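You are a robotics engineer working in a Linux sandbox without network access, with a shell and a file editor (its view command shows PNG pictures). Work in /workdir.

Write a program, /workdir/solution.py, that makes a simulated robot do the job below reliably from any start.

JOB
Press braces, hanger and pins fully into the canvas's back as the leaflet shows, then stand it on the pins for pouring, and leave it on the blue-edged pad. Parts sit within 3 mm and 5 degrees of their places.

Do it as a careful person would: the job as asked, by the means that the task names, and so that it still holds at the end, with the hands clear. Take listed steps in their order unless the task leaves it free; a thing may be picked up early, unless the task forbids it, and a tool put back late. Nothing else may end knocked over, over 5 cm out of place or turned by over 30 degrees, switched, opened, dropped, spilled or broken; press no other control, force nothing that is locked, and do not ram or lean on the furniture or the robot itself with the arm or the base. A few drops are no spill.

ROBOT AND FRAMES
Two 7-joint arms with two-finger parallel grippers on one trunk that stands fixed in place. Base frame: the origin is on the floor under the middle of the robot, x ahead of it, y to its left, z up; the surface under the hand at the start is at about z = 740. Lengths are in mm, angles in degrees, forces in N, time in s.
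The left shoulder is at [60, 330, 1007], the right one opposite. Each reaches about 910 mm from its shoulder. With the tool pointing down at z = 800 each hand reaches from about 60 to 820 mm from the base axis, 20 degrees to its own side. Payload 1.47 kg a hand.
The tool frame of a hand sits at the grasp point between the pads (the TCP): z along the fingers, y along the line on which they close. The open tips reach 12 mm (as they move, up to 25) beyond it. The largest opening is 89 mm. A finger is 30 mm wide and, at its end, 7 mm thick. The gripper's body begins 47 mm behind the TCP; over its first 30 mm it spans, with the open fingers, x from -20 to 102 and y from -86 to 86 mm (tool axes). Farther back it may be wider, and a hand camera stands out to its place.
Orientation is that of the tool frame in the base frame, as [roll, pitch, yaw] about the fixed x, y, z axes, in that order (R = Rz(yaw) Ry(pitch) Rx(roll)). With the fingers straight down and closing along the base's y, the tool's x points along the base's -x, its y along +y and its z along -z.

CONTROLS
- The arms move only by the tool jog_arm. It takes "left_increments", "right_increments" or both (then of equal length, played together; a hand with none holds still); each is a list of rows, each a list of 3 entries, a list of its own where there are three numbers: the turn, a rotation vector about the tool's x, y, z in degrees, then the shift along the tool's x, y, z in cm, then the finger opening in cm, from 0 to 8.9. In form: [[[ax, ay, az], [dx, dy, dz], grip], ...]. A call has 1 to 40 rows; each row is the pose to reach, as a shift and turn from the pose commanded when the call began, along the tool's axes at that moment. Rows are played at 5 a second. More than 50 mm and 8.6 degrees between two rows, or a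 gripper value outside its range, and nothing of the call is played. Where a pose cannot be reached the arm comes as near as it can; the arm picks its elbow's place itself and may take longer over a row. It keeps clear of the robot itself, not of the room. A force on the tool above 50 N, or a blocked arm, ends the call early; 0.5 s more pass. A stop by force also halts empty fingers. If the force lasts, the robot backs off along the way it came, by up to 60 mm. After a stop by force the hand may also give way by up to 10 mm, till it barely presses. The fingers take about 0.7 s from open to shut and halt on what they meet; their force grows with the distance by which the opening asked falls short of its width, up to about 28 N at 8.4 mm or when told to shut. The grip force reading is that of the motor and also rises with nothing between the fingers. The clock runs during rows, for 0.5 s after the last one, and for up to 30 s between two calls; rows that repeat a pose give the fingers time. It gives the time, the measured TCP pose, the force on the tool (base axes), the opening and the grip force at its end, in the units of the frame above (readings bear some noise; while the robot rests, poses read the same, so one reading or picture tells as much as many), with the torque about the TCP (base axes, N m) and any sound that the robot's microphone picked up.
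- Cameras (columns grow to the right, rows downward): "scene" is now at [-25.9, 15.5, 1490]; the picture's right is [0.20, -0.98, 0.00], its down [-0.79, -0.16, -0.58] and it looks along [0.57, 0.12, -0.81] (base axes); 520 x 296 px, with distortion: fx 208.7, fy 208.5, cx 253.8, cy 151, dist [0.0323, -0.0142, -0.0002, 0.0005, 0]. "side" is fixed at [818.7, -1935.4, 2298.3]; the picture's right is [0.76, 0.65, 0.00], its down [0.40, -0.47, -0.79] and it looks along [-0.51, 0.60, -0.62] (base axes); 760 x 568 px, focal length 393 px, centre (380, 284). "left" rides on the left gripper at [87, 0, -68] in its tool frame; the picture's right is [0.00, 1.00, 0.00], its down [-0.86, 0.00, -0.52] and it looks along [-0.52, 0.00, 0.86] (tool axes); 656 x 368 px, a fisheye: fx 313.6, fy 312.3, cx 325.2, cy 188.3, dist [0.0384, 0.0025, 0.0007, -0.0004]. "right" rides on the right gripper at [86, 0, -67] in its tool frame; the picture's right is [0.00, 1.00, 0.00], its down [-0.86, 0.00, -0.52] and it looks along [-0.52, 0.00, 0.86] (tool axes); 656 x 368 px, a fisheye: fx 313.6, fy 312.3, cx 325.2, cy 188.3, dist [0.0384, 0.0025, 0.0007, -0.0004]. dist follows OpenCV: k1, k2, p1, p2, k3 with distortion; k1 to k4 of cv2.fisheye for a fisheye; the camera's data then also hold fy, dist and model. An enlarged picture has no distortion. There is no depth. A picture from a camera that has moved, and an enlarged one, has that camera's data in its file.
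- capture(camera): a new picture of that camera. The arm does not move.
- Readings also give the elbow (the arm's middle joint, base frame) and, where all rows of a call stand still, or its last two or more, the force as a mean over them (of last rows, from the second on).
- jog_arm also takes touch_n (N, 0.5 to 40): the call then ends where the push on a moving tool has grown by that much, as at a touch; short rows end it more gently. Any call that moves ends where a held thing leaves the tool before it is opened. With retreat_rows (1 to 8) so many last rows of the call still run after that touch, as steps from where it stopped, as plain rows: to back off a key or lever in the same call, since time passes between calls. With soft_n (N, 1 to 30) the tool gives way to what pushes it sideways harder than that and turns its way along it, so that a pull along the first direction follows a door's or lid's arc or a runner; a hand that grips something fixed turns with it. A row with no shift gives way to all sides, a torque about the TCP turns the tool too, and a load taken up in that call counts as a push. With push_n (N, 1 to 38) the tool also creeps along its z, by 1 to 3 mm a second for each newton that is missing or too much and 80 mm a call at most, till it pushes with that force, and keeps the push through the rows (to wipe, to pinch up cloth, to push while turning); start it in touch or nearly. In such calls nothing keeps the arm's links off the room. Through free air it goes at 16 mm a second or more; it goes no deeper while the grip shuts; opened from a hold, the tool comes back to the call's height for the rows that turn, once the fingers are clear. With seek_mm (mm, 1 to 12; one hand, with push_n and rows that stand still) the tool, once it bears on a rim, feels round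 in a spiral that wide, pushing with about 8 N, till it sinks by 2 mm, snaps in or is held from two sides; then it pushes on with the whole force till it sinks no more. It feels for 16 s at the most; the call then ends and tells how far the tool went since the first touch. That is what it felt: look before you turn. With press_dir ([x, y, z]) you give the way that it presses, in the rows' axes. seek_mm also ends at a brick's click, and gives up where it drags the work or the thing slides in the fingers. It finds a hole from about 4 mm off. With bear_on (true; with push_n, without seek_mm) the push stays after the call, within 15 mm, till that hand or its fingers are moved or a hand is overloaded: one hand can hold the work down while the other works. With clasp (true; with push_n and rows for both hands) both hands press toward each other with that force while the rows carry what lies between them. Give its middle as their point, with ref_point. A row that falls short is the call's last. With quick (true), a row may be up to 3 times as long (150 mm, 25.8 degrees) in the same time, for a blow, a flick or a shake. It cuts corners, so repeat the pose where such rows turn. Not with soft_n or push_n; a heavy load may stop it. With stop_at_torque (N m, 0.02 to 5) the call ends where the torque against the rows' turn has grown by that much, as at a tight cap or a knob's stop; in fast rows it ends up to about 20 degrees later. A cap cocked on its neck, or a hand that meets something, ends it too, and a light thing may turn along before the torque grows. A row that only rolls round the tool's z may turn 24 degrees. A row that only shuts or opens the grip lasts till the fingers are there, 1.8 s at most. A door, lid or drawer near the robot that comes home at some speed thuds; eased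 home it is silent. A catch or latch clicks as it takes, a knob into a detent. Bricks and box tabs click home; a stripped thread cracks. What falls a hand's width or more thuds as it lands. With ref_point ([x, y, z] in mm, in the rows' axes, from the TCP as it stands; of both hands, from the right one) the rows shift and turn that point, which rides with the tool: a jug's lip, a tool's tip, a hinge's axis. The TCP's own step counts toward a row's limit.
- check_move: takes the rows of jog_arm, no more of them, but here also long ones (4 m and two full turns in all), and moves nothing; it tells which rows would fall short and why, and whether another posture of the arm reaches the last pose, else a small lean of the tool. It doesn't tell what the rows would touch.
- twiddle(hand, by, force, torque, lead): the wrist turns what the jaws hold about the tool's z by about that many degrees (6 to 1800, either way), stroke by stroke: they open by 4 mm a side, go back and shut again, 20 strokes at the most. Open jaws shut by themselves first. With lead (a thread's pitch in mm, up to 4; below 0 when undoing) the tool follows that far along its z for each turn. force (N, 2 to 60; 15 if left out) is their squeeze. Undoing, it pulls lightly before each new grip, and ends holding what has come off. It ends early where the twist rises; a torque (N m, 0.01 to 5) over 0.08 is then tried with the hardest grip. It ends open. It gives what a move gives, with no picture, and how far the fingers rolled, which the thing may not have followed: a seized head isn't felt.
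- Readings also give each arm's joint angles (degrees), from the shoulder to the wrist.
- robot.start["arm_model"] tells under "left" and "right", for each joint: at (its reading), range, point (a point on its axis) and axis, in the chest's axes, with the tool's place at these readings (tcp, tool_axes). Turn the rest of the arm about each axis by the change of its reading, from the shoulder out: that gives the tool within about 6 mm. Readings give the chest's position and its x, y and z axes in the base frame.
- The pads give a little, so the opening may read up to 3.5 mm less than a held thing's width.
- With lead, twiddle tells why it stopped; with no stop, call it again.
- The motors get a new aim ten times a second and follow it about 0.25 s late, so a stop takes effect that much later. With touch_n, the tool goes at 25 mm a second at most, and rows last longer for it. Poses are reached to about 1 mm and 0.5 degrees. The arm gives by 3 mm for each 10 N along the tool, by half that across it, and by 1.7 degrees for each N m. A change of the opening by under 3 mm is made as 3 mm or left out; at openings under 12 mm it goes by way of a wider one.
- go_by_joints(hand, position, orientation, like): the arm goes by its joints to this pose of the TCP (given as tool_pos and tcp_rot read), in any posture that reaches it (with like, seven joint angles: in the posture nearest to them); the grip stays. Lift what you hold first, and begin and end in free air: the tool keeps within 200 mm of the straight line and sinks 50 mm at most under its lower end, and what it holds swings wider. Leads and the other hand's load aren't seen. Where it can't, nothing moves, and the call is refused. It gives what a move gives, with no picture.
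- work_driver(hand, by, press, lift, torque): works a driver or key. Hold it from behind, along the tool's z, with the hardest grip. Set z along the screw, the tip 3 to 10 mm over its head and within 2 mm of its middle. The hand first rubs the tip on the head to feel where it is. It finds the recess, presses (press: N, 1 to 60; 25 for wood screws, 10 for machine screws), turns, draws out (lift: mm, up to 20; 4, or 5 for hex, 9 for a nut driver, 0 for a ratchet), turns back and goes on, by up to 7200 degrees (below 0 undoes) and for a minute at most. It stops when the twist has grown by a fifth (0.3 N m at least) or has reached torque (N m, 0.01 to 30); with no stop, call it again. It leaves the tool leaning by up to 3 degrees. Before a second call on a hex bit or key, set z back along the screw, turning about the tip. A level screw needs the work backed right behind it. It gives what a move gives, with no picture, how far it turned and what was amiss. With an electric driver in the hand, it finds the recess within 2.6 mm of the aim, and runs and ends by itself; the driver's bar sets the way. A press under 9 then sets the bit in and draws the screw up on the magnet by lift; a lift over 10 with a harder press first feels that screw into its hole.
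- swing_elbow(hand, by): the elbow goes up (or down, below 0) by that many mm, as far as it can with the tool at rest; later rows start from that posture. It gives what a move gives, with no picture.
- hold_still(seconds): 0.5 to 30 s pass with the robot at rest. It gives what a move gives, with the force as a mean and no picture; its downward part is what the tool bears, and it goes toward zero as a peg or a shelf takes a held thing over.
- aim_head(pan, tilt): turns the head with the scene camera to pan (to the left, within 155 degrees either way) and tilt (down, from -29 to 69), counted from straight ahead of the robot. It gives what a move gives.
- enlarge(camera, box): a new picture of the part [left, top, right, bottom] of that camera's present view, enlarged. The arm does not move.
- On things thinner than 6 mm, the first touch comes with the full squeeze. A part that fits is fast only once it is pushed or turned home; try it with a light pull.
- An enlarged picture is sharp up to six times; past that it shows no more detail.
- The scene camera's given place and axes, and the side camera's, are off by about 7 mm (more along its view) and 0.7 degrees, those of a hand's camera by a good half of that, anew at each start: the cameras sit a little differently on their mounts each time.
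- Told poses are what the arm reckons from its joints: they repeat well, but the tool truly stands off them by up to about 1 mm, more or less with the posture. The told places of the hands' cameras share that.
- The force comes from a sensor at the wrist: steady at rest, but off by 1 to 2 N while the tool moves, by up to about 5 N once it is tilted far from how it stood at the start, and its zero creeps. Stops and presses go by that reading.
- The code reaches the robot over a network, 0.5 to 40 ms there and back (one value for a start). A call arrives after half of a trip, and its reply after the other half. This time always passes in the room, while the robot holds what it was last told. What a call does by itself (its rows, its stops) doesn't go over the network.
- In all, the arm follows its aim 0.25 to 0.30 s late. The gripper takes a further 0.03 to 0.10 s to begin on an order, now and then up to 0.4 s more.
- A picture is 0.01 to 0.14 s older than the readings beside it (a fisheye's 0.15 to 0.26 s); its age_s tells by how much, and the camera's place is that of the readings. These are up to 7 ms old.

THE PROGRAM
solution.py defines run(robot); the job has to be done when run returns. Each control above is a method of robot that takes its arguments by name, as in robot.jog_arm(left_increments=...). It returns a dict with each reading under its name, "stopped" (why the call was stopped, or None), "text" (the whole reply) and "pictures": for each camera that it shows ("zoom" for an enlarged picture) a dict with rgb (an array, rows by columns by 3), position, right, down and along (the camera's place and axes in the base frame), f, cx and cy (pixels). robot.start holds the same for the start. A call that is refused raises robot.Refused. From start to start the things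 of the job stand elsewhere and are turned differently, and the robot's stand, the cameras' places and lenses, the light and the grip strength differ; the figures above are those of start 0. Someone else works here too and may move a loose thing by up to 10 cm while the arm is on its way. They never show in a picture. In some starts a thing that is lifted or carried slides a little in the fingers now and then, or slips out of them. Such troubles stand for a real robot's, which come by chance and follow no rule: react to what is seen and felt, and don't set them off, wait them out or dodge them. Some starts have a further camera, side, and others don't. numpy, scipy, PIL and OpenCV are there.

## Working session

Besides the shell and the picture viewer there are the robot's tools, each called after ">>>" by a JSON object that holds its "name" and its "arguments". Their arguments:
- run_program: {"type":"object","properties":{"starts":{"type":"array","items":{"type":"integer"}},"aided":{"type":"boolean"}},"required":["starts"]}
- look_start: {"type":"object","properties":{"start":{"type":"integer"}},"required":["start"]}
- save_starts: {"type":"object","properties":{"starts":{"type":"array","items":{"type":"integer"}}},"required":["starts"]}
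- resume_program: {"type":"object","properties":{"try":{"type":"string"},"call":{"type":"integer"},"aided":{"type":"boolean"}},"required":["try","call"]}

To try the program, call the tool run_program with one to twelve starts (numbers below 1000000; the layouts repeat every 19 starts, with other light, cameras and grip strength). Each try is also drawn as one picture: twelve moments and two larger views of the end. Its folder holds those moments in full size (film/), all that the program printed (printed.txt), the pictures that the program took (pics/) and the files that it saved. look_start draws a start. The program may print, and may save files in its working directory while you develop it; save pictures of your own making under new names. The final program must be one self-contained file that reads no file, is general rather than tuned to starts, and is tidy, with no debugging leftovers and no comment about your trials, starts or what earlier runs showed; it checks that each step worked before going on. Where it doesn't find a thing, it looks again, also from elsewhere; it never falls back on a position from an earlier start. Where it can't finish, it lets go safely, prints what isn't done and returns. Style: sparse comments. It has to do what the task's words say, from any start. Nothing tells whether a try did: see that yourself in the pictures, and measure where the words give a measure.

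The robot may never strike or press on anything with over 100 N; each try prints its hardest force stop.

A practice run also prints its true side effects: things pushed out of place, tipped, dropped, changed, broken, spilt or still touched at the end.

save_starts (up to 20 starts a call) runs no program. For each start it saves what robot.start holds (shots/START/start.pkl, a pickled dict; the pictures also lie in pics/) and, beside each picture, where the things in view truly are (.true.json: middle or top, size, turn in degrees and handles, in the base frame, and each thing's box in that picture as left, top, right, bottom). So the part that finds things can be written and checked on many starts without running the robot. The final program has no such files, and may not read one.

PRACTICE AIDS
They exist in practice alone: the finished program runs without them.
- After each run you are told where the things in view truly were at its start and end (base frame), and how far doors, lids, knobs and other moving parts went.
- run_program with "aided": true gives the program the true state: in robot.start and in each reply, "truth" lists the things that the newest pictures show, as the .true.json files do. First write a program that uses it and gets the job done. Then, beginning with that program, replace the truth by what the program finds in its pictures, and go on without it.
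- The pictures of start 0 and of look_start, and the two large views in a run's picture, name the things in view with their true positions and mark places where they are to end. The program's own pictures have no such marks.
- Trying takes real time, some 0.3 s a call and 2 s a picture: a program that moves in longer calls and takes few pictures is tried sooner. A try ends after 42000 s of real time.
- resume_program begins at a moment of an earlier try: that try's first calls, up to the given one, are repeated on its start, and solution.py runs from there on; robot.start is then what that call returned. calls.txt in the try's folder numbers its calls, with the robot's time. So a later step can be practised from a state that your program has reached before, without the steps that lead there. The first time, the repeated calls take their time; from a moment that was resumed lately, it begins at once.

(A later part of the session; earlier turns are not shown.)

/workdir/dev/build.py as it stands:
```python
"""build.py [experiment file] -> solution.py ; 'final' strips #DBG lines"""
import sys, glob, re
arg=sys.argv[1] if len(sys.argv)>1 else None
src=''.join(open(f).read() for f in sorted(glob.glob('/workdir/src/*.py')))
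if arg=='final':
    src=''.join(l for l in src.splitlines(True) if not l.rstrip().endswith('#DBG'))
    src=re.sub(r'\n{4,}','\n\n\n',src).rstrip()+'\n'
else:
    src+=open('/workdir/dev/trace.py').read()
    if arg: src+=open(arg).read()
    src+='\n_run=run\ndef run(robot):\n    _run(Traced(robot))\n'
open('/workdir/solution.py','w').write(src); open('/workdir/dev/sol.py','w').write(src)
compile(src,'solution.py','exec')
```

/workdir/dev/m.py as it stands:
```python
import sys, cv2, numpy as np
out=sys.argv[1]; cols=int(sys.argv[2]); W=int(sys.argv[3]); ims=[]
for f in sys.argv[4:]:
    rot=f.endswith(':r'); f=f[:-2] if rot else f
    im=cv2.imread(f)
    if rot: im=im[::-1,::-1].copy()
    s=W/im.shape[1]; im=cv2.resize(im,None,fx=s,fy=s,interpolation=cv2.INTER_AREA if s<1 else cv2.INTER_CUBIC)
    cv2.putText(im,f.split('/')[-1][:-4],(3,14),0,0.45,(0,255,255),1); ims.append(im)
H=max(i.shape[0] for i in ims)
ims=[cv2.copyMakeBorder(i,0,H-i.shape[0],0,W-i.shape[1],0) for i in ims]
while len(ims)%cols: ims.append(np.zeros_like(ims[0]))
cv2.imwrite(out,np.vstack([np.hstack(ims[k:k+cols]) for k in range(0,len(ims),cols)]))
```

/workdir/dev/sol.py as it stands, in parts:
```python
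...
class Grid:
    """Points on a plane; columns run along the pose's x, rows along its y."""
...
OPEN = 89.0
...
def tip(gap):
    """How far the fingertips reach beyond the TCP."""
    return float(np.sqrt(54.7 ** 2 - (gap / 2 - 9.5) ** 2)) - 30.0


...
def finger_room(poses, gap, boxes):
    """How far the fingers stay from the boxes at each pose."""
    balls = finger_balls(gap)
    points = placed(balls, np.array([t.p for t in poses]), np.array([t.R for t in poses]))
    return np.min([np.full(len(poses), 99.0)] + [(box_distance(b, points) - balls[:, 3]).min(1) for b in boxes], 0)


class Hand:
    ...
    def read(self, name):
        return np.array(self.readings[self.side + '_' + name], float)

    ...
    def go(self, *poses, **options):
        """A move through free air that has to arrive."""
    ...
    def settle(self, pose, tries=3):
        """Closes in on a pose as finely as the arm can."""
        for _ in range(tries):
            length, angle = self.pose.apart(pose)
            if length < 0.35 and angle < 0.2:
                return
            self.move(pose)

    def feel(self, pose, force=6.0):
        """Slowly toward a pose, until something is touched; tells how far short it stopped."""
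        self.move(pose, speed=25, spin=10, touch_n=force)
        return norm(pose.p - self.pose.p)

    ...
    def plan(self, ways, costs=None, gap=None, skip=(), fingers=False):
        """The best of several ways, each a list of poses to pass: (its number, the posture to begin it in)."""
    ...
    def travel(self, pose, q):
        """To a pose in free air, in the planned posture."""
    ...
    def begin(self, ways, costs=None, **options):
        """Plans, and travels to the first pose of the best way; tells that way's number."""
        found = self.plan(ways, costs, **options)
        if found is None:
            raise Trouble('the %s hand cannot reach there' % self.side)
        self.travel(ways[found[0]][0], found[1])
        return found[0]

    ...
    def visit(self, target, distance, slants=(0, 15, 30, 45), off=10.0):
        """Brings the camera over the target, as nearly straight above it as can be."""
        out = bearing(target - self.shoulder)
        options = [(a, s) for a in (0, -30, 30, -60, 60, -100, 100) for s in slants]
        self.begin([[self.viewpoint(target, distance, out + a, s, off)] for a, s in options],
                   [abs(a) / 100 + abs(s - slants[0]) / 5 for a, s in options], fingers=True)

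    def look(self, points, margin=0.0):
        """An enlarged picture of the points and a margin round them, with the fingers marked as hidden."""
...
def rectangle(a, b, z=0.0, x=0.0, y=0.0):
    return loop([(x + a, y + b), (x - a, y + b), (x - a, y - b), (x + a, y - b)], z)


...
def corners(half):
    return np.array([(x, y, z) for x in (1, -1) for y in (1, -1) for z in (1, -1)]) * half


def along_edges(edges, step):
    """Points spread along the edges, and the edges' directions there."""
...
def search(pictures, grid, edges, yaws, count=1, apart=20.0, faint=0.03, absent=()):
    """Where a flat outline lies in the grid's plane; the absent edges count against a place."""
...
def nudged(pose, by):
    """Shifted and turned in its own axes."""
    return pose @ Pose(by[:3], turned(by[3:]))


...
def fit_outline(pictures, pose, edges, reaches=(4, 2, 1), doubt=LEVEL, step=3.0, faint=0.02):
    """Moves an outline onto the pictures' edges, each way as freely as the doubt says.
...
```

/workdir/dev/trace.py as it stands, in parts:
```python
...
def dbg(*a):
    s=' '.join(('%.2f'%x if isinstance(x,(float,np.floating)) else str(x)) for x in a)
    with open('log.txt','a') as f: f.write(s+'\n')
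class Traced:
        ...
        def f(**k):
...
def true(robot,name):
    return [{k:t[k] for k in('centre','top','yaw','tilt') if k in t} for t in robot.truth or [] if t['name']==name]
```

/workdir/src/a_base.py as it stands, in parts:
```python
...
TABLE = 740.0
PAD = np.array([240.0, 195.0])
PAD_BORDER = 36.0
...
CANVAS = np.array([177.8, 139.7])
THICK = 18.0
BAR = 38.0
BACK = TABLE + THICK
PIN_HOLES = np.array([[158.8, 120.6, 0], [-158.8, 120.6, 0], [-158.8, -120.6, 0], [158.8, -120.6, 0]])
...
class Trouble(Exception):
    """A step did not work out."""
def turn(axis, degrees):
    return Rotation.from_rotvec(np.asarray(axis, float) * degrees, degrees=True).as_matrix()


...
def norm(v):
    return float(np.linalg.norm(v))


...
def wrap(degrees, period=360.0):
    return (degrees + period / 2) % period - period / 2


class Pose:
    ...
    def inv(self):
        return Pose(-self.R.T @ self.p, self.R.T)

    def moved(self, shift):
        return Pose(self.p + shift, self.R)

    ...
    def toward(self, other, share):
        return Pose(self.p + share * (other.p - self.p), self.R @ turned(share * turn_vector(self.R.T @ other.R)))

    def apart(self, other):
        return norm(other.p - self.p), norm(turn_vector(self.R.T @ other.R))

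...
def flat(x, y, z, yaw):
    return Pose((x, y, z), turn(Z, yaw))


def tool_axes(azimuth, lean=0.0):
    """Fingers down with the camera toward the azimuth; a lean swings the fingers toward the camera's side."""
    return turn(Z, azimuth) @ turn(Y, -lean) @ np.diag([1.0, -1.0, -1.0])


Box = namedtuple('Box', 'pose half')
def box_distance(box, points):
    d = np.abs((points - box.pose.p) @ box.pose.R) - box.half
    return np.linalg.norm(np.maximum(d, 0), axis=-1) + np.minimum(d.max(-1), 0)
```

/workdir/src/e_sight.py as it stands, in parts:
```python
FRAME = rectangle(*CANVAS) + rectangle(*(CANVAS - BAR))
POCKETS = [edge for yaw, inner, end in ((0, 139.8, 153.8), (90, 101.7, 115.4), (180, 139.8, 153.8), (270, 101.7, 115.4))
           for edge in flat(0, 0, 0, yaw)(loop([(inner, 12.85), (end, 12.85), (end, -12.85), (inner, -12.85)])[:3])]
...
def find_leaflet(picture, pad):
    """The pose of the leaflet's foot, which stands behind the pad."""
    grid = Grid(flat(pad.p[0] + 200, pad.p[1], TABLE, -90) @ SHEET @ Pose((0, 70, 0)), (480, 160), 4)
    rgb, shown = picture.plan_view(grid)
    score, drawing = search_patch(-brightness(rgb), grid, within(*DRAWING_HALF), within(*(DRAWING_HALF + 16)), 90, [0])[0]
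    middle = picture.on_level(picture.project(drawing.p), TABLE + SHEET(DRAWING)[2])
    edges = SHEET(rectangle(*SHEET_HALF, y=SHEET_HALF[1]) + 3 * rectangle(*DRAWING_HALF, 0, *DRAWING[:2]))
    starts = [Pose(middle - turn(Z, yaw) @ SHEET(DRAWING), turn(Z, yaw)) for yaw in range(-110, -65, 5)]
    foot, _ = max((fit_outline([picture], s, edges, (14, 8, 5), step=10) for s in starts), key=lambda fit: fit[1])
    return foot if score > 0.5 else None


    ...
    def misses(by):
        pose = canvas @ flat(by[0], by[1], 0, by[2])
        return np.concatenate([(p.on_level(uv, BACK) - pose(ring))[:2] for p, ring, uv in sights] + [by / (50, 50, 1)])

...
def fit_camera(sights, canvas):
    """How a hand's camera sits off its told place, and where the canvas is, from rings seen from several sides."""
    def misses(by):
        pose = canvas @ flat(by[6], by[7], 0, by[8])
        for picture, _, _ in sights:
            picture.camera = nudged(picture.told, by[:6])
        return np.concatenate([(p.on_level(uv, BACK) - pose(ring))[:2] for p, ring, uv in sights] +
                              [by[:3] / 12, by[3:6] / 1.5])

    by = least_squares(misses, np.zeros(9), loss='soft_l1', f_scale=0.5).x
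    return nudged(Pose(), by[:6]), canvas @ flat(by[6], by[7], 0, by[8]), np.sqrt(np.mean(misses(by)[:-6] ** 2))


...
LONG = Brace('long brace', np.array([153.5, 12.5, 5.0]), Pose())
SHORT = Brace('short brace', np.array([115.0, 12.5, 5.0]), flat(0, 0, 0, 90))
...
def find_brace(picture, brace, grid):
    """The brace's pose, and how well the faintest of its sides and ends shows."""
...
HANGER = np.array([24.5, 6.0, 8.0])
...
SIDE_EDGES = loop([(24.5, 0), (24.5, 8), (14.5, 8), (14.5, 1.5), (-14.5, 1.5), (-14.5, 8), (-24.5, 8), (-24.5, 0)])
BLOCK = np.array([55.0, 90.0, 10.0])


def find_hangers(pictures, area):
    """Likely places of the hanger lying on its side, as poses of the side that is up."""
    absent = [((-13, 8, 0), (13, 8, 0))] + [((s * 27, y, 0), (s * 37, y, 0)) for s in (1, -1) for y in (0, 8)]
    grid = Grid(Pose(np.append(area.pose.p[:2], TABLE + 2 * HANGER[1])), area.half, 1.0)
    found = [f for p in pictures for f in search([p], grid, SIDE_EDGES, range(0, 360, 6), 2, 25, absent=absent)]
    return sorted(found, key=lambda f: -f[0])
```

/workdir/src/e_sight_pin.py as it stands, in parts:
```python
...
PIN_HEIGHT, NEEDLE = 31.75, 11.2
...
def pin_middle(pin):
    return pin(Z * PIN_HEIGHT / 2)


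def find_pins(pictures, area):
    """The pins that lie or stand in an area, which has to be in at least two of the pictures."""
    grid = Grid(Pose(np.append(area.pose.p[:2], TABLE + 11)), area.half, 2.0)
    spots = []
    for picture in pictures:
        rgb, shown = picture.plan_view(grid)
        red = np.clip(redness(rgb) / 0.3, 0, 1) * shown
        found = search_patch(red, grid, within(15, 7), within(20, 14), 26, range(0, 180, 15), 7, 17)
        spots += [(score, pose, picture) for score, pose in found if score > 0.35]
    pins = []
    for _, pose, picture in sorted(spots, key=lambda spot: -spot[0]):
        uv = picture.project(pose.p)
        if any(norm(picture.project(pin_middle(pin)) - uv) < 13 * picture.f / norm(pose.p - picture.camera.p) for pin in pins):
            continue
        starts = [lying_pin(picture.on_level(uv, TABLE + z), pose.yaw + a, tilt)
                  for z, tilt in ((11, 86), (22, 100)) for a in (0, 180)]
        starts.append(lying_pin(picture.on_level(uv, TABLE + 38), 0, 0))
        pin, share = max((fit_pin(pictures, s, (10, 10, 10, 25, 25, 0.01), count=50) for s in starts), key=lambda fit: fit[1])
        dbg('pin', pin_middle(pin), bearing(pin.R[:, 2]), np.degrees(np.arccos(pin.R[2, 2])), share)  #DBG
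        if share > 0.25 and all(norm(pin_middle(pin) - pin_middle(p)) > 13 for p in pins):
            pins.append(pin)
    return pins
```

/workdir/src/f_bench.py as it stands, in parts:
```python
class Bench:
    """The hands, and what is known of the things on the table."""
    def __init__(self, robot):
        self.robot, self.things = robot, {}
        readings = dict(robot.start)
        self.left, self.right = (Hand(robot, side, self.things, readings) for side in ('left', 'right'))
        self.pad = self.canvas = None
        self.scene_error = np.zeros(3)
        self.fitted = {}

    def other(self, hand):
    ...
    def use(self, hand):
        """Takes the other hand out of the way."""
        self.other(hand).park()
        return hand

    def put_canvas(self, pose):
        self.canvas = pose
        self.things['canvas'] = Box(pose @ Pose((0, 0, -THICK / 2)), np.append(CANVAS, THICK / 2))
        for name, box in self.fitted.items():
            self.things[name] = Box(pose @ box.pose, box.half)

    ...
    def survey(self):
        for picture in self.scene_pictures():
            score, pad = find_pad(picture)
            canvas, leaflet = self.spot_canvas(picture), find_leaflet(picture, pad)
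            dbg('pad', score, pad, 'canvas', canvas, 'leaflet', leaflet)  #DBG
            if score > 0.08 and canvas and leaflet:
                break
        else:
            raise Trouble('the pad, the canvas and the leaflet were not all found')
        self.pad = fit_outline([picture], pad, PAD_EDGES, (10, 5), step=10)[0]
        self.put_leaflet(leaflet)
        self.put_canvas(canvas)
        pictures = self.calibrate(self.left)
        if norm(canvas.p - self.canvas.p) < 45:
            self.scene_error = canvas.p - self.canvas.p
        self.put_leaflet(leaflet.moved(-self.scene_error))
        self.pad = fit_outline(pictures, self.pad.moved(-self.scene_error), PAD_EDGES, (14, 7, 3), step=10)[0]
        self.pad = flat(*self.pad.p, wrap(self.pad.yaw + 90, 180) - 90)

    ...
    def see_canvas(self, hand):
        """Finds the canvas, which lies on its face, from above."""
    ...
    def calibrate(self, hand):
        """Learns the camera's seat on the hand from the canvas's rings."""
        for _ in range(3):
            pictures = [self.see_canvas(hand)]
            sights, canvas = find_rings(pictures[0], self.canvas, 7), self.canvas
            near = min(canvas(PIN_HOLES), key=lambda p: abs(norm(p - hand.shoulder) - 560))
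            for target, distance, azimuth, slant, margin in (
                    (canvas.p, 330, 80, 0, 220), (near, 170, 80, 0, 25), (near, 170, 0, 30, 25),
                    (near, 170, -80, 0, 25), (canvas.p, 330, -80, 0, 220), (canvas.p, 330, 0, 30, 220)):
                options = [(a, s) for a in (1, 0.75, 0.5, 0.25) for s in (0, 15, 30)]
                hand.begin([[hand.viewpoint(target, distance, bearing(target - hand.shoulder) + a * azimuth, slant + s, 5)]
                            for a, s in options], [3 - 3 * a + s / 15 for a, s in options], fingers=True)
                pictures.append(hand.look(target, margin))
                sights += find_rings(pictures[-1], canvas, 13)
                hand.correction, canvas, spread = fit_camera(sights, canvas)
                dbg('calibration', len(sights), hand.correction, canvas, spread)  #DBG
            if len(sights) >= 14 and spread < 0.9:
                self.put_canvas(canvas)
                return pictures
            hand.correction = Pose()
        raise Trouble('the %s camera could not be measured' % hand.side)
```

View /workdir/dev/a.png

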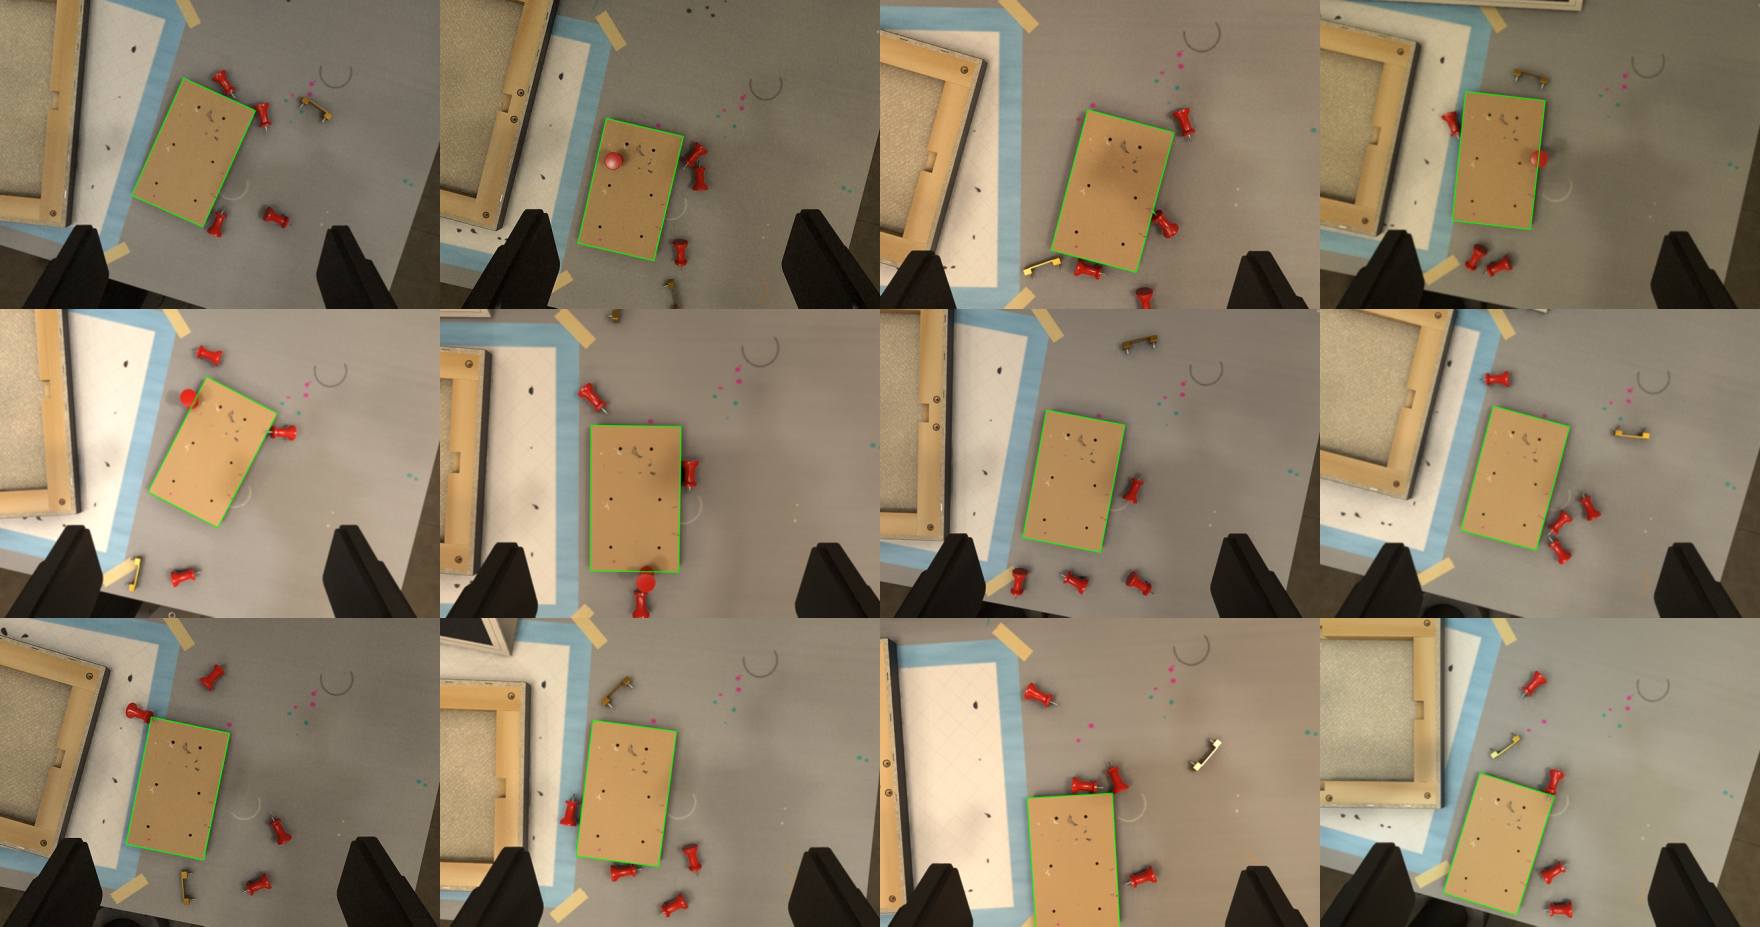

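```bash
cd /workdir && python3 - <<'EOF'
s=open('src/a_base.py').read()
s=s.replace("PAD = np.array([240.0, 195.0])","PAD = np.array([195.0, 240.0])")
open('src/a_base.py','w').write(s)
s=open('src/e_sight.py').read()
s=s.replace('''    return nudged(Pose(), by[:6]), canvas @ flat(by[6], by[7], 0, by[8]), np.sqrt(np.mean(misses(by)[:-6] ** 2))
''','''    agreeing = (np.linalg.norm(misses(by)[:-6].reshape(-1, 2), axis=1) < 1.2).sum()
    return nudged(Pose(), by[:6]), canvas @ flat(by[6], by[7], 0, by[8]), agreeing
''').replace("by = least_squares(misses, np.zeros(9), loss='soft_l1', f_scale=0.5).x","by = least_squares(misses, np.zeros(9), loss='soft_l1', f_scale=0.5).x\n    by = least_squares(misses, by, loss='cauchy', f_scale=0.7).x")
i=s.index('def find_hangers')
s=s[:i]+'''def find_hangers(pictures, area):
    """Likely places of the hanger lying on its side, as poses of the side that is up."""
    absent = [((-13, 8, 0), (13, 8, 0))] + [((s * 27, y, 0), (s * 37, y, 0)) for s in (1, -1) for y in (0, 8)]
    grid = Grid(area.pose.moved(Z * 2 * HANGER[1]), area.half, 1.0)
    found = [pose for p in pictures for _, pose in search([p], grid, SIDE_EDGES, range(0, 360, 6), 3, 25, absent=absent)]
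    fits = [fit_outline(pictures, pose, SIDE_EDGES + PRONG_EDGES, (1.5, 1), (2, 2, 0.01, 0.01, 0.01, 4), 1.5) for pose in found]
    fits.sort(key=lambda fit: -fit[1])
    dbg('hangers', [(p.p.round().tolist(), round(s, 2)) for p, s in fits])  #DBG
    return [pose for k, (pose, _) in enumerate(fits) if all(norm(pose.p - p.p) > 15 for p, _ in fits[:k])]


def find_block(pictures, area):
    grid = Grid(area.pose.moved(Z * 2 * BLOCK[2]), area.half, 2.5)
    score, pose = search(pictures, grid, rectangle(*BLOCK[:2]), range(0, 180, 2))[0]
    return fit_outline(pictures, pose, rectangle(*BLOCK[:2]))[0] if score > 0.6 else None


'''
s=s.replace("BLOCK = np.array","PRONG_EDGES = [((x + side, 9.5, -6), (x + side, 14.5, -6)) for x in (19, -19) for side in (1.25, -1.25)]\nBLOCK = np.array")
s=s.replace("flat(pad.p[0] + 200, pad.p[1], TABLE, -90)","flat(pad.p[0] + 215, pad.p[1], TABLE, -90)")
open('src/e_sight.py','w').write(s)
s=open('src/e_sight_pin.py').read()
s=s.replace("Grid(Pose(np.append(area.pose.p[:2], TABLE + 11)), area.half, 2.0)","Grid(area.pose.moved(Z * 11), area.half, 2.0)")
open('src/e_sight_pin.py','w').write(s)
s=open('src/f_bench.py').read()
s=s.replace("self.pad = flat(*self.pad.p, wrap(self.pad.yaw + 90, 180) - 90)","self.pad = flat(*self.pad.p, wrap(self.pad.yaw, 180))")
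s=s.replace("hand.correction, canvas, spread = fit_camera(sights, canvas)\n                dbg('calibration', len(sights), hand.correction, canvas, spread)  #DBG\n            if len(sights) >= 14 and spread < 0.9:","hand.correction, canvas, agreeing = fit_camera(sights, canvas)\n            dbg('calibration', len(sights), hand.correction, canvas, agreeing)  #DBG\n            if agreeing >= max(15, 0.8 * len(sights)):")
s=s.replace("        self.fitted = {}\n","        self.fitted, self.loose, self.pins = {}, {}, []\n")
s=s.rstrip()+'''

    def scan(self, hand, area):
        """Pictures from above that show each place of an area of the table twice."""
        self.use(hand)
        a, b = area.half
        pictures = []
        for x, distance, half in ((-0.46 * a, 320, 0.63 * a), (0.46 * a, 320, 0.63 * a), (0, 430, a)):
            hand.visit(area.pose((x, 0, 0)), distance, off=2)
            pictures.append(hand.look(area.pose((x, 0, 0) + corners((half, b, 0)))))
        return pictures

    def areas(self, side):
        """Where to look for things that belong to one side of the pad: there first, then everywhere else."""
        for y, b in ((340 * side, 200), (0, 250), (600 * side, 150), (-340 * side, 200)):
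            middle = self.pad @ Pose((10, y, 0))
            if abs(middle.p[1]) < 800:
                yield self.left if middle.p[1] > 100 else self.right, Box(middle, (270, b))

    def see_brace(self, brace):
        self.things.pop(brace.name, None)
        for hand, area in self.areas(1):
            for shift, distance in ((0, 440), (-100, 380), (100, 380)):
                self.use(hand).visit(area.pose((shift, 0, 0)), distance, off=2)
                picture = hand.look(area.pose(corners((*area.half, 0))))
                pose, share = find_brace(picture, brace, Grid(area.pose.moved(25 * Z), area.half, 2))
                if share > 0.65:
                    dbg('   ->', pose, true(self.robot, brace.name))  #DBG
                    self.things[brace.name] = Box(pose @ Pose(-Z * brace.half[2]), brace.half)
                    self.things.setdefault('rest of ' + brace.name, Box(flat(*pose.p[:2], TABLE + 9, pose.yaw), (112, 28, 9)))
                    return pose
        raise Trouble('the %s was not found' % brace.name)

    def see_small_parts(self, hanger=False):
        """Finds the loose pins and their block, and tells the likely places of the hanger if asked."""
        wanted = 4 - sum(name.startswith('pin') for name in self.fitted)
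        pins, hangers = [], []
        for k, (hand, area) in enumerate(self.areas(-1)):
            pictures = self.scan(hand, area)
            if k == 0:
                block = find_block(pictures, area)
                if block:
                    self.things['block'] = Box(block @ Pose(-Z * BLOCK[2]), BLOCK)
                if hanger:
                    hangers = find_hangers(pictures, area)
            known = [pin_middle(p) for p in pins] + list(self.canvas(PIN_HOLES + Z * PIN_HEIGHT / 2))
            pins += [p for p in find_pins(pictures, area) if np.linalg.norm(known - pin_middle(p), axis=1).min() > 13]
            if len(pins) >= wanted:
                break
        self.put_pins(pins)
        return hangers

    def put_pins(self, pins):
        self.pins = pins
        for name in [name for name in self.things if name.startswith('loose pin')]:
            del self.things[name]
        for k, pin in enumerate(pins):
            self.things['loose pin %d' % k] = Box(Pose(pin_middle(pin), pin.R), (9.5, 9.5, PIN_HEIGHT / 2))

    def boxes(self, but=()):
        return [box for name, box in self.things.items() if name not in but]


'''
open('src/f_bench.py','w').write(s)
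EOF
cat > src/g_canvas.py <<'EOF'
def pinch(place, R, gap, depth):
    """The tool pose whose fingertips, at that gap, reach by depth past a place between them."""
    return Pose(place + R[:, 2] * (depth - tip(gap)), R)


def bar_grip(bar, offset, azimuth, lean=0.0):
    """A grip from above across one of the canvas's four bars, in the canvas's frame."""
    place = (offset, CANVAS[1 - bar % 2] - BAR / 2, 3.5 - THICK + 15 * np.sin(np.radians(abs(lean))))
    return flat(0, 0, 0, 90 * bar) @ pinch(np.array(place), tool_axes(azimuth, lean), BAR, 0)


def take_bar(bench, hand, grip):
    """Grips the canvas, starting from above the grip."""
    hand.grip(BAR + 18)
    picture = hand.look(bench.canvas(grip.p - grip.R[:, 2] * -15), 110)
    canvas, share = fit_outline([picture], bench.canvas, FRAME + POCKETS, (5, 2.5), (4, 4, 0.01, 0.01, 0.01, 1))
    dbg('take_bar', canvas, share)  #DBG
    if share < 0.4 or canvas.apart(bench.canvas)[0] > 5:
        raise Trouble('the canvas is not where it was')
    pose = bench.canvas @ grip
    hand.go(pose.moved(20 * Z))
    if hand.feel(pose) > 3:
        raise Trouble('the fingers met something over the canvas')
    if abs(hand.grip(0) - BAR) > 3:
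        raise Trouble('the canvas was missed')


def clear_place(bench, yaw, cost):
    """The cheapest place on the pad for the canvas at that yaw that keeps well clear of other things."""
    rim = along_edges(rectangle(*CANVAS, -8), 15)[0]
    boxes = bench.boxes(but=['canvas', *bench.fitted])
    nearest = np.abs(PIN_HOLES @ turn(Z, yaw)[0]).max() + 5 - PAD[0]

    def badness(pose):
        room = min(box_distance(box, pose(rim)).min() for box in boxes)
        return max(0, 40 - room) + 10 * max(0, 18 - room) + cost(pose)

    return min((bench.pad @ flat(x, y, THICK, yaw) for x in np.arange(nearest, 1, 10) for y in range(-100, 61, 10)), key=badness)


def work_place(bench, yaw):
    def cost(pose):
        far = np.linalg.norm((pose(PIN_HOLES) - bench.right.shoulder)[:, :2], axis=1).max()
        return max(0, far - 800) / 4 + abs(pose.p[0] - 520) / 20 + abs(pose.p[1] - bench.pad.p[1]) / 20

    return clear_place(bench, yaw, cost)


def carry_canvas(bench, goal):
    """Lifts the canvas by a bar and lays it at the goal; tells whether a hand could do that in one go."""
    start, lift = bench.canvas, 38 * Z
    swing = np.append(bench.pad((-70, 0, 0))[0], goal.p[1:]) + lift
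    twist = wrap(goal.yaw - start.yaw)
    paths = []
    for angle in [twist] + [twist - np.sign(twist) * 360] * (abs(twist) > 150):
        turning = [flat(*swing, start.yaw + a) for a in np.linspace(0, angle, 7)] if abs(angle) > 12 else []
        paths.append([start.moved(60 * Z), start, start.moved(lift), *turning, goal.moved(lift), goal])
    grips = [(bar_grip(bar, s * offset, azimuth, lean), bar % 2 + offset / 50 + abs(lean) / 8)
             for bar in range(4) for offset in ((46, 85), (34, 65))[bar % 2] for s in (1, -1)
             for azimuth in (0, 180) for lean in (0, 15, -15)]
    boxes = bench.boxes(but=['canvas'])
    options = [(path, grip, cost) for path in paths for grip, cost in grips
               if finger_room([start @ grip, goal @ grip], BAR + 18, boxes).min() > 2]
    for hand in (bench.left, bench.right):
        found = hand.plan([[pose @ grip for pose in path] for path, grip, _ in options], [o[2] for o in options],
                          BAR + 18, skip=['canvas', *bench.fitted])
        if found:
            break
    else:
        return False
    path, grip, _ = options[found[0]]
    bench.use(hand).travel(path[0] @ grip, found[1])
    take_bar(bench, hand, grip)
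    hand.go(*[pose @ grip for pose in path[2:-1]], (goal @ grip).moved(8 * Z), speed=100, spin=25)
    hand.feel(goal @ grip, 8)
    bench.put_canvas(goal)
    hand.grip(BAR + 18)
    hand.go(hand.pose.moved(60 * Z))
    return True


def lay_out_canvas(bench, yaw=90):
    """Brings the canvas to where both hands reach it, lying across in front of the robot."""
    goal = work_place(bench, yaw)
    for _ in range(4):
        bench.see_canvas(bench.left)
        length, angle = bench.canvas.apart(goal)
        dbg('lay out', goal, length, angle)  #DBG
        if length < 12 and angle < 4:
            return
        stops = sorted((work_place(bench, yaw + a) for a in (90, -90)), key=lambda stop: bench.canvas.apart(stop)[1])
        if not any(carry_canvas(bench, stop) for stop in [goal] + stops):
            break
    raise Trouble('the canvas could not be laid out')


EOF
cat > src/h_brace.py <<'EOF'
def brace_in_view(brace, end):
    """The edges of a brace's end, and of its sides near that end."""
    a, b, _ = brace.half
    return [((end * a, -b, 0), (end * a, b, 0))] * 4 + [((end * a, y, 0), (end * (a - 150), y, 0)) for y in (b, -b)]


def pick_brace(bench, brace):
    """Picks the brace up and brings it over its seat; tells the hand's pose in the brace's frame, and the seat."""
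    hand, gap = bench.left, 2 * brace.half[1]
    lying = bench.see_brace(brace)
    grip = pinch(np.array([brace.half[0] - 75, 0, -8.0]), tool_axes(0), gap, 0)
    ways, ends = [], []
    for start in (lying, lying @ flat(0, 0, 0, 180)):
        for seat in (brace.seat, brace.seat @ flat(0, 0, 0, 180)):
            goal = bench.canvas @ seat
            high = max(start.p[2], BACK + 12) + 22
            near = flat(goal.p[0], start.p[1], high, start.yaw)
            over = flat(*goal.p[:2], high, goal.yaw)
            path = [start.moved(45 * Z), start, flat(*start.p[:2], high, start.yaw), near]
            ways.append([pose @ grip for pose in path + [near.toward(over, k / 5) for k in range(1, 6)] + [goal]])
            ends.append((start, seat))
    k = bench.use(hand).begin(ways, gap=gap + 14)
    (start, seat), way = ends[k], ways[k]
    hand.grip(gap + 14)
    picture = hand.look(start([(brace.half[0] + 15, 0, 0), (brace.half[0] - 130, 0, 0)]), 25)
    seen, share = fit_outline([picture], start, brace_in_view(brace, 1), (4, 2, 1), (4, 3, 3, 0.01, 0.5, 1), 2)
    dbg('pick', start, seen, share)  #DBG
    if share < 0.6:
        raise Trouble('the %s is not where it was' % brace.name)
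    hand.go((seen @ grip).moved(14 * Z))
    if hand.feel(seen @ grip) > 3:
        raise Trouble('the fingers met something over the %s' % brace.name)
    if abs(hand.grip(0) - gap) > 3:
        raise Trouble('the %s was missed' % brace.name)
    held = hand.pose.inv() @ seen
    del bench.things[brace.name]
    hand.go(*way[2:-1], speed=120, spin=30)
    return held, seat


EOF
cat > dev/exp_brace.py <<'EOF'
def state(b):
    _pickle.dump(dict(pad=b.pad,canvas=b.canvas,things=b.things,fitted=b.fitted,err=b.scene_error,l=b.left.correction,r=b.right.correction),open('state.pkl','wb')) if False else None
    P=lambda p:'Pose(%s,%s)'%(p.p.tolist(),p.R.tolist())
    B=lambda d:'{'+','.join('%r:Box(%s,np.array(%s))'%(k,P(v.pose),list(map(float,v.half))) for k,v in d.items())+'}'
    with open('state%d.py'%b.robot.n,'w') as f:
        f.write('def restore(b):\n b.pad=%s\n b.things.update(%s)\n b.fitted.update(%s)\n b.put_canvas(%s)\n b.scene_error=np.array(%s)\n b.left.correction=%s\n b.right.correction=%s\n for h in (b.left,b.right): h.opening=0 if h.read("gripper_force")>5 else min(h.gap,OPEN)\n'%(P(b.pad),B(b.things),B(b.fitted),P(b.canvas),b.scene_error.tolist(),P(b.left.correction),P(b.right.correction)))
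    dbg('STATE',b.robot.n)
EOF
cat dev/exp_brace.py >> dev/trace.py; cat > dev/exp_brace.py <<'EOF'
def run(robot):
    b=Bench(robot); b.survey(); b.calibrate(b.right)
    H=b.see_small_parts(hanger=True); b.things['loose hanger']=Box(H[0]@Pose((0,8,-6)),np.array([24.5,8,6]))
    b.see_brace(LONG); b.see_brace(SHORT)
    lay_out_canvas(b); state(b)
    held,seat=pick_brace(b,LONG); L=b.left
    goal=b.canvas@seat
    L.go(goal.moved(14*Z)@held.inv()); L.settle(goal.moved(14*Z)@held.inv()); 
    dbg('held',held.p.tolist(),held.R.tolist(),seat)
    L.look(goal([(175,0,0),(40,0,0)]),25); L.look(goal((148,0,0)),28); state(b)
EOF
python3 dev/build.py dev/exp_brace.py
```

```text
(no output)
```

>>> {"name": "run_program", "arguments": {"starts": [10], "aided": true}}

```text
start 10: the program ran to its end; ended at 209 s after 157 calls; force stops 0; side effects: brace long is still touched; picture: runs/011_start10/film.png
truly, at the start (base frame, mm): blue-edged pad top [705.0, -30.0, 740.0], turned -90.0 degrees; pouring canvas middle [692.0, 13.0, 749.0], turned -93.0 degrees; long brace middle [643.0, 341.0, 765.0], turned -8.0 degrees; short brace middle [635.0, 286.0, 765.0], turned -98.0 degrees; sawtooth hanger middle [559.0, -430.0, 746.0], turned -57.0 degrees; red push pin middle [821.0, -363.0, 750.0], turned -32.0 degrees; red push pin middle [655.0, -488.0, 750.0], turned -24.0 degrees; red push pin middle [779.0, -418.0, 750.0], turned -5.0 degrees; red push pin middle [549.0, -325.0, 750.0], turned -151.0 degrees; pin block middle [692.0, -334.0, 750.0], turned -99.0 degrees; brace rest middle [639.0, 313.0, 750.0], turned -98.0 degrees
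truly, at the end (base frame, mm): blue-edged pad top [705.0, -30.0, 740.0], turned -90.0 degrees; pouring canvas middle [635.0, -44.0, 749.0], turned 91.0 degrees; long brace middle [635.0, -43.0, 769.0], turned 90.0 degrees; short brace middle [635.0, 286.0, 765.0], turned -98.0 degrees; sawtooth hanger middle [559.0, -430.0, 746.0], turned -57.0 degrees; red push pin middle [821.0, -363.0, 750.0], turned -32.0 degrees; red push pin middle [655.0, -488.0, 750.0], turned -24.0 degrees; red push pin middle [779.0, -418.0, 750.0], turned -5.0 degrees; red push pin middle [549.0, -325.0, 750.0], turned -151.0 degrees; brace rest middle [639.0, 313.0, 750.0], turned -98.0 degrees; leaflet middle [996.0, 27.0, 873.0], turned -97.0 degrees; pin block middle [692.0, -334.0, 750.0], turned -99.0 degrees
```

```bash
cd /workdir && d=$(ls -d runs/*_start10 | tail -1); grep -v '^  #' $d/log.txt | cut -c1-250 | tail -32; tail -22 $d/log.txt | grep '^  #' | cut -c1-200;  python3 dev/m.py dev/a.png 4 420 $(ls $d/pics/*zoom.png | tail -8)
```

```text
calibration 16 <[ 1.3 -4.1 -4. ] [0.5 0.  0.3]> <[691.1  12.5 758. ] [ -0.    0.  -93.6]> 16
canvas 0.69 <[687.4  15.4 758. ] [ -0.   -0.  -93.3]> [3, 5]
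   -> <[687.3  15.6 758. ] [ -0.   -0.  -93.3]> [{'centre': [692.0, 13.0, 749.0], 'yaw': -93.0, 'tilt': 0}]
calibration 23 <[ 3.6  0.6 -1.8] [0.4 0.1 0.1]> <[692.  13. 758.] [ -0.   -0.  -93.3]> 23
hangers [([552.0, -435.0, 752.0], 0.8), ([552.0, -435.0, 752.0], 0.8), ([797.0, -179.0, 752.0], 0.42), ([568.0, -329.0, 752.0], 0.31), ([745.0, -399.0, 752.0], 0.29), ([647.0, -471.0, 752.0], 0.27), ([567.0, -328.0, 752.0], 0.27), ([487.0, -347.0, 75
pin [ 822.41 -357.8   750.16] 73.68 87.03 0.90
pin [ 553.42 -328.58  752.2 ] -42.80 86.90 0.95
pin [ 778.03 -423.04  750.48] -102.34 85.38 0.88
pin [ 655.87 -481.64  751.38] 82.09 85.22 0.95
pin [ 768.38 -432.96  747.69] -178.23 96.90 0.06
pin [ 779.67 -414.87  749.56] 78.75 96.98 0.16
pin [ 566.31 -332.21  752.51] 39.88 98.69 -0.01
pin [ 769.67 -431.23  751.28] 166.97 108.32 -0.01
pin [ 821.63 -343.12  750.27] -67.39 89.70 0.08
long brace [(np.float64(0.8), [642.0, 341.0, 769.0]), (np.float64(0.0), [716.0, 201.0, 759.0]), (np.float64(0.0), [682.0, 202.0, 761.0]), (np.float64(0.0), [596.0, 291.0, 766.0]), (np.float64(0.0), [704.0, 181.0, 771.0]), (np.float64(0.0), [716.0, 17
   -> <[642.  341.3 768.7] [  0.    0.  171.8]> [{'centre': [643.0, 341.0, 765.0], 'yaw': -8.0, 'tilt': 0}]
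short brace [(np.float64(0.89), [634.0, 286.0, 769.0]), (np.float64(0.34), [600.0, 348.0, 761.0]), (np.float64(0.0), [608.0, 289.0, 767.0]), (np.float64(0.0), [697.0, 359.0, 762.0]), (np.float64(0.03), [679.0, 182.0, 769.0]), (np.float64(0.04), [745.
   -> <[633.9 285.8 768.5] [ -0.   -0.  171.8]> [{'centre': [635.0, 286.0, 765.0], 'yaw': -98.0, 'tilt': 0}]
canvas 0.78 <[691.1  12.3 758. ] [ -0.   -0.  -93.7]> [2, 4]
   -> <[691.1  12.7 758. ] [ -0.   -0.  -93.6]> [{'centre': [692.0, 13.0, 749.0], 'yaw': -93.0, 'tilt': 0}]
lay out <[637.4 -43.4 758. ] [ 0.   0.  90.9]> 77.62 175.49
take_bar <[692.4  12.  758. ] [ -0.    0.  -93.7]> 0.95
canvas 0.68 <[634.8 -44.3 758. ] [-0.  -0.  90.5]> [3, 2]
   -> <[634.5 -44.3 758. ] [-0.  -0.  90.5]> [{'centre': [635.0, -44.0, 749.0], 'yaw': 91.0, 'tilt': 0}]
lay out <[637.4 -43.4 758. ] [ 0.   0.  90.9]> 3.09 0.43
STATE 131
long brace [(np.float64(0.0), [642.0, 341.0, 769.0]), (np.float64(0.0), [738.0, 210.0, 800.0]), (np.float64(0.0), [596.0, 291.0, 765.0]), (np.float64(0.0), [646.0, 284.0, 766.0]), (np.float64(0.03), [707.0, 123.0, 762.0]), (np.float64(0.0), [686.0, 1
long brace [(np.float64(0.87), [642.0, 341.0, 768.0]), (np.float64(0.0), [672.0, 280.0, 765.0]), (np.float64(0.0), [699.0, 211.0, 795.0]), (np.float64(0.0), [642.0, 284.0, 768.0]), (np.float64(0.02), [648.0, 122.0, 761.0]), (np.float64(0.0), [631.0, 
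   -> <[642.4 340.7 768.4] [  0.   -0.  171.8]> [{'centre': [643.0, 341.0, 765.0], 'yaw': -8.0, 'tilt': 0}]
pick <[642.4 340.7 768.4] [-0.   0.  -8.2]> <[642.1 341.7 768.4] [ 0.  -0.1 -8.3]> 0.93
held [-77.87058937364577, -0.08746599059890059, 16.93210773379826] [[0.9999999755652724, -0.00014772118139729678, 0.00016446248200637783], [-0.0001474340470503708, -0.9999984674186507, -0.001744541072039123], [0.00016471993562240374, 0.00174451678204
STATE 157
  #139 pic {'camera': 'left', 'box': [180, 0, 478, 314]}
  #140 190s go_ l [662.9, 319.6, 966.3] [-179.8, -14.5, -4.6] F [-0.1, -0.3, -1.0] g 56.00 q [1, 15, 0, 102, 1, 48, -4]   
  #141 191s go_ l [720.2, 329.9, 869.6] [179.8, 0.0, -8.0] F [0.0, 0.2, -0.2] g 56.00 q [2, 43, -3, 70, 2, 66, -9]   
  #142 193s jog l [721.4, 329.0, 832.8] [-179.7, -0.1, -8.5] F [0.2, 0.0, -0.2] g 56.00 q [2, 46, -3, 73, 2, 61, -10]   
  #143 194s jog l [718.6, 329.1, 827.8] [179.8, -0.2, -8.1] F [0.3, -0.1, -0.2] g 56.00 q [2, 46, -3, 74, 3, 60, -9]   
  #144 195s jog l [718.6, 329.2, 827.8] [179.8, 0.1, -8.1] F [0.2, -0.1, -0.3] g 39.20 q [2, 46, -3, 74, 3, 61, -9]   
  #146 pic {'camera': 'left', 'box': [259, 0, 384, 348]}
  #147 197s jog l [720.1, 331.0, 798.8] [-179.8, -0.1, -8.4] F [0.2, 1.6, -0.2] g 39.20 q [2, 48, -3, 74, 2, 58, -10]   
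  #148 198s jog l [719.1, 330.3, 785.6] [-179.9, -0.1, -8.3] F [0.3, -0.1, -0.2] g 39.20 q [2, 49, -3, 75, 2, 56, -10] {'touch_n': 6.0}  
  #149 200s jog l [719.1, 330.3, 785.5] [-179.9, -0.1, -8.3] F [0.2, -0.1, -0.2] g 25.20 q [2, 49, -3, 75, 2, 56, -10]   
  #150 205s jog l [634.3, 33.9, 809.1] [-179.8, 0.3, 90.2] F [-0.5, -0.1, -0.8] g 25.20 q [40, 46, -18, 79, 16, 58, 109]   
  #151 206s jog l [634.3, 33.7, 789.4] [-179.8, -0.3, 90.7] F [0.1, 0.1, -0.7] g 25.20 q [40, 48, -18, 79, 16, 56, 110]   
  #152 207s jog l [633.9, 33.0, 788.9] [179.7, 0.2, 90.7] F [0.1, -0.1, -0.7] g 25.20 q [40, 47, -18, 80, 16, 55, 109]   
  #153 208s jog l [634.2, 34.2, 789.0] [-179.8, 0.1, 90.2] F [0.0, -0.1, -0.6] g 25.20 q [40, 48, -18, 79, 16, 56, 109]   
  #154 208s jog l [634.1, 34.2, 788.9] [-179.8, 0.1, 90.2] F [0.1, -0.1, -0.6] g 25.20 q [40, 48, -18, 79, 16, 56, 109]   
  #156 pic {'camera': 'left', 'box': [239, 0, 402, 368]}
  #157 pic {'camera': 'left', 'box': [233, 4, 405, 176]}
```

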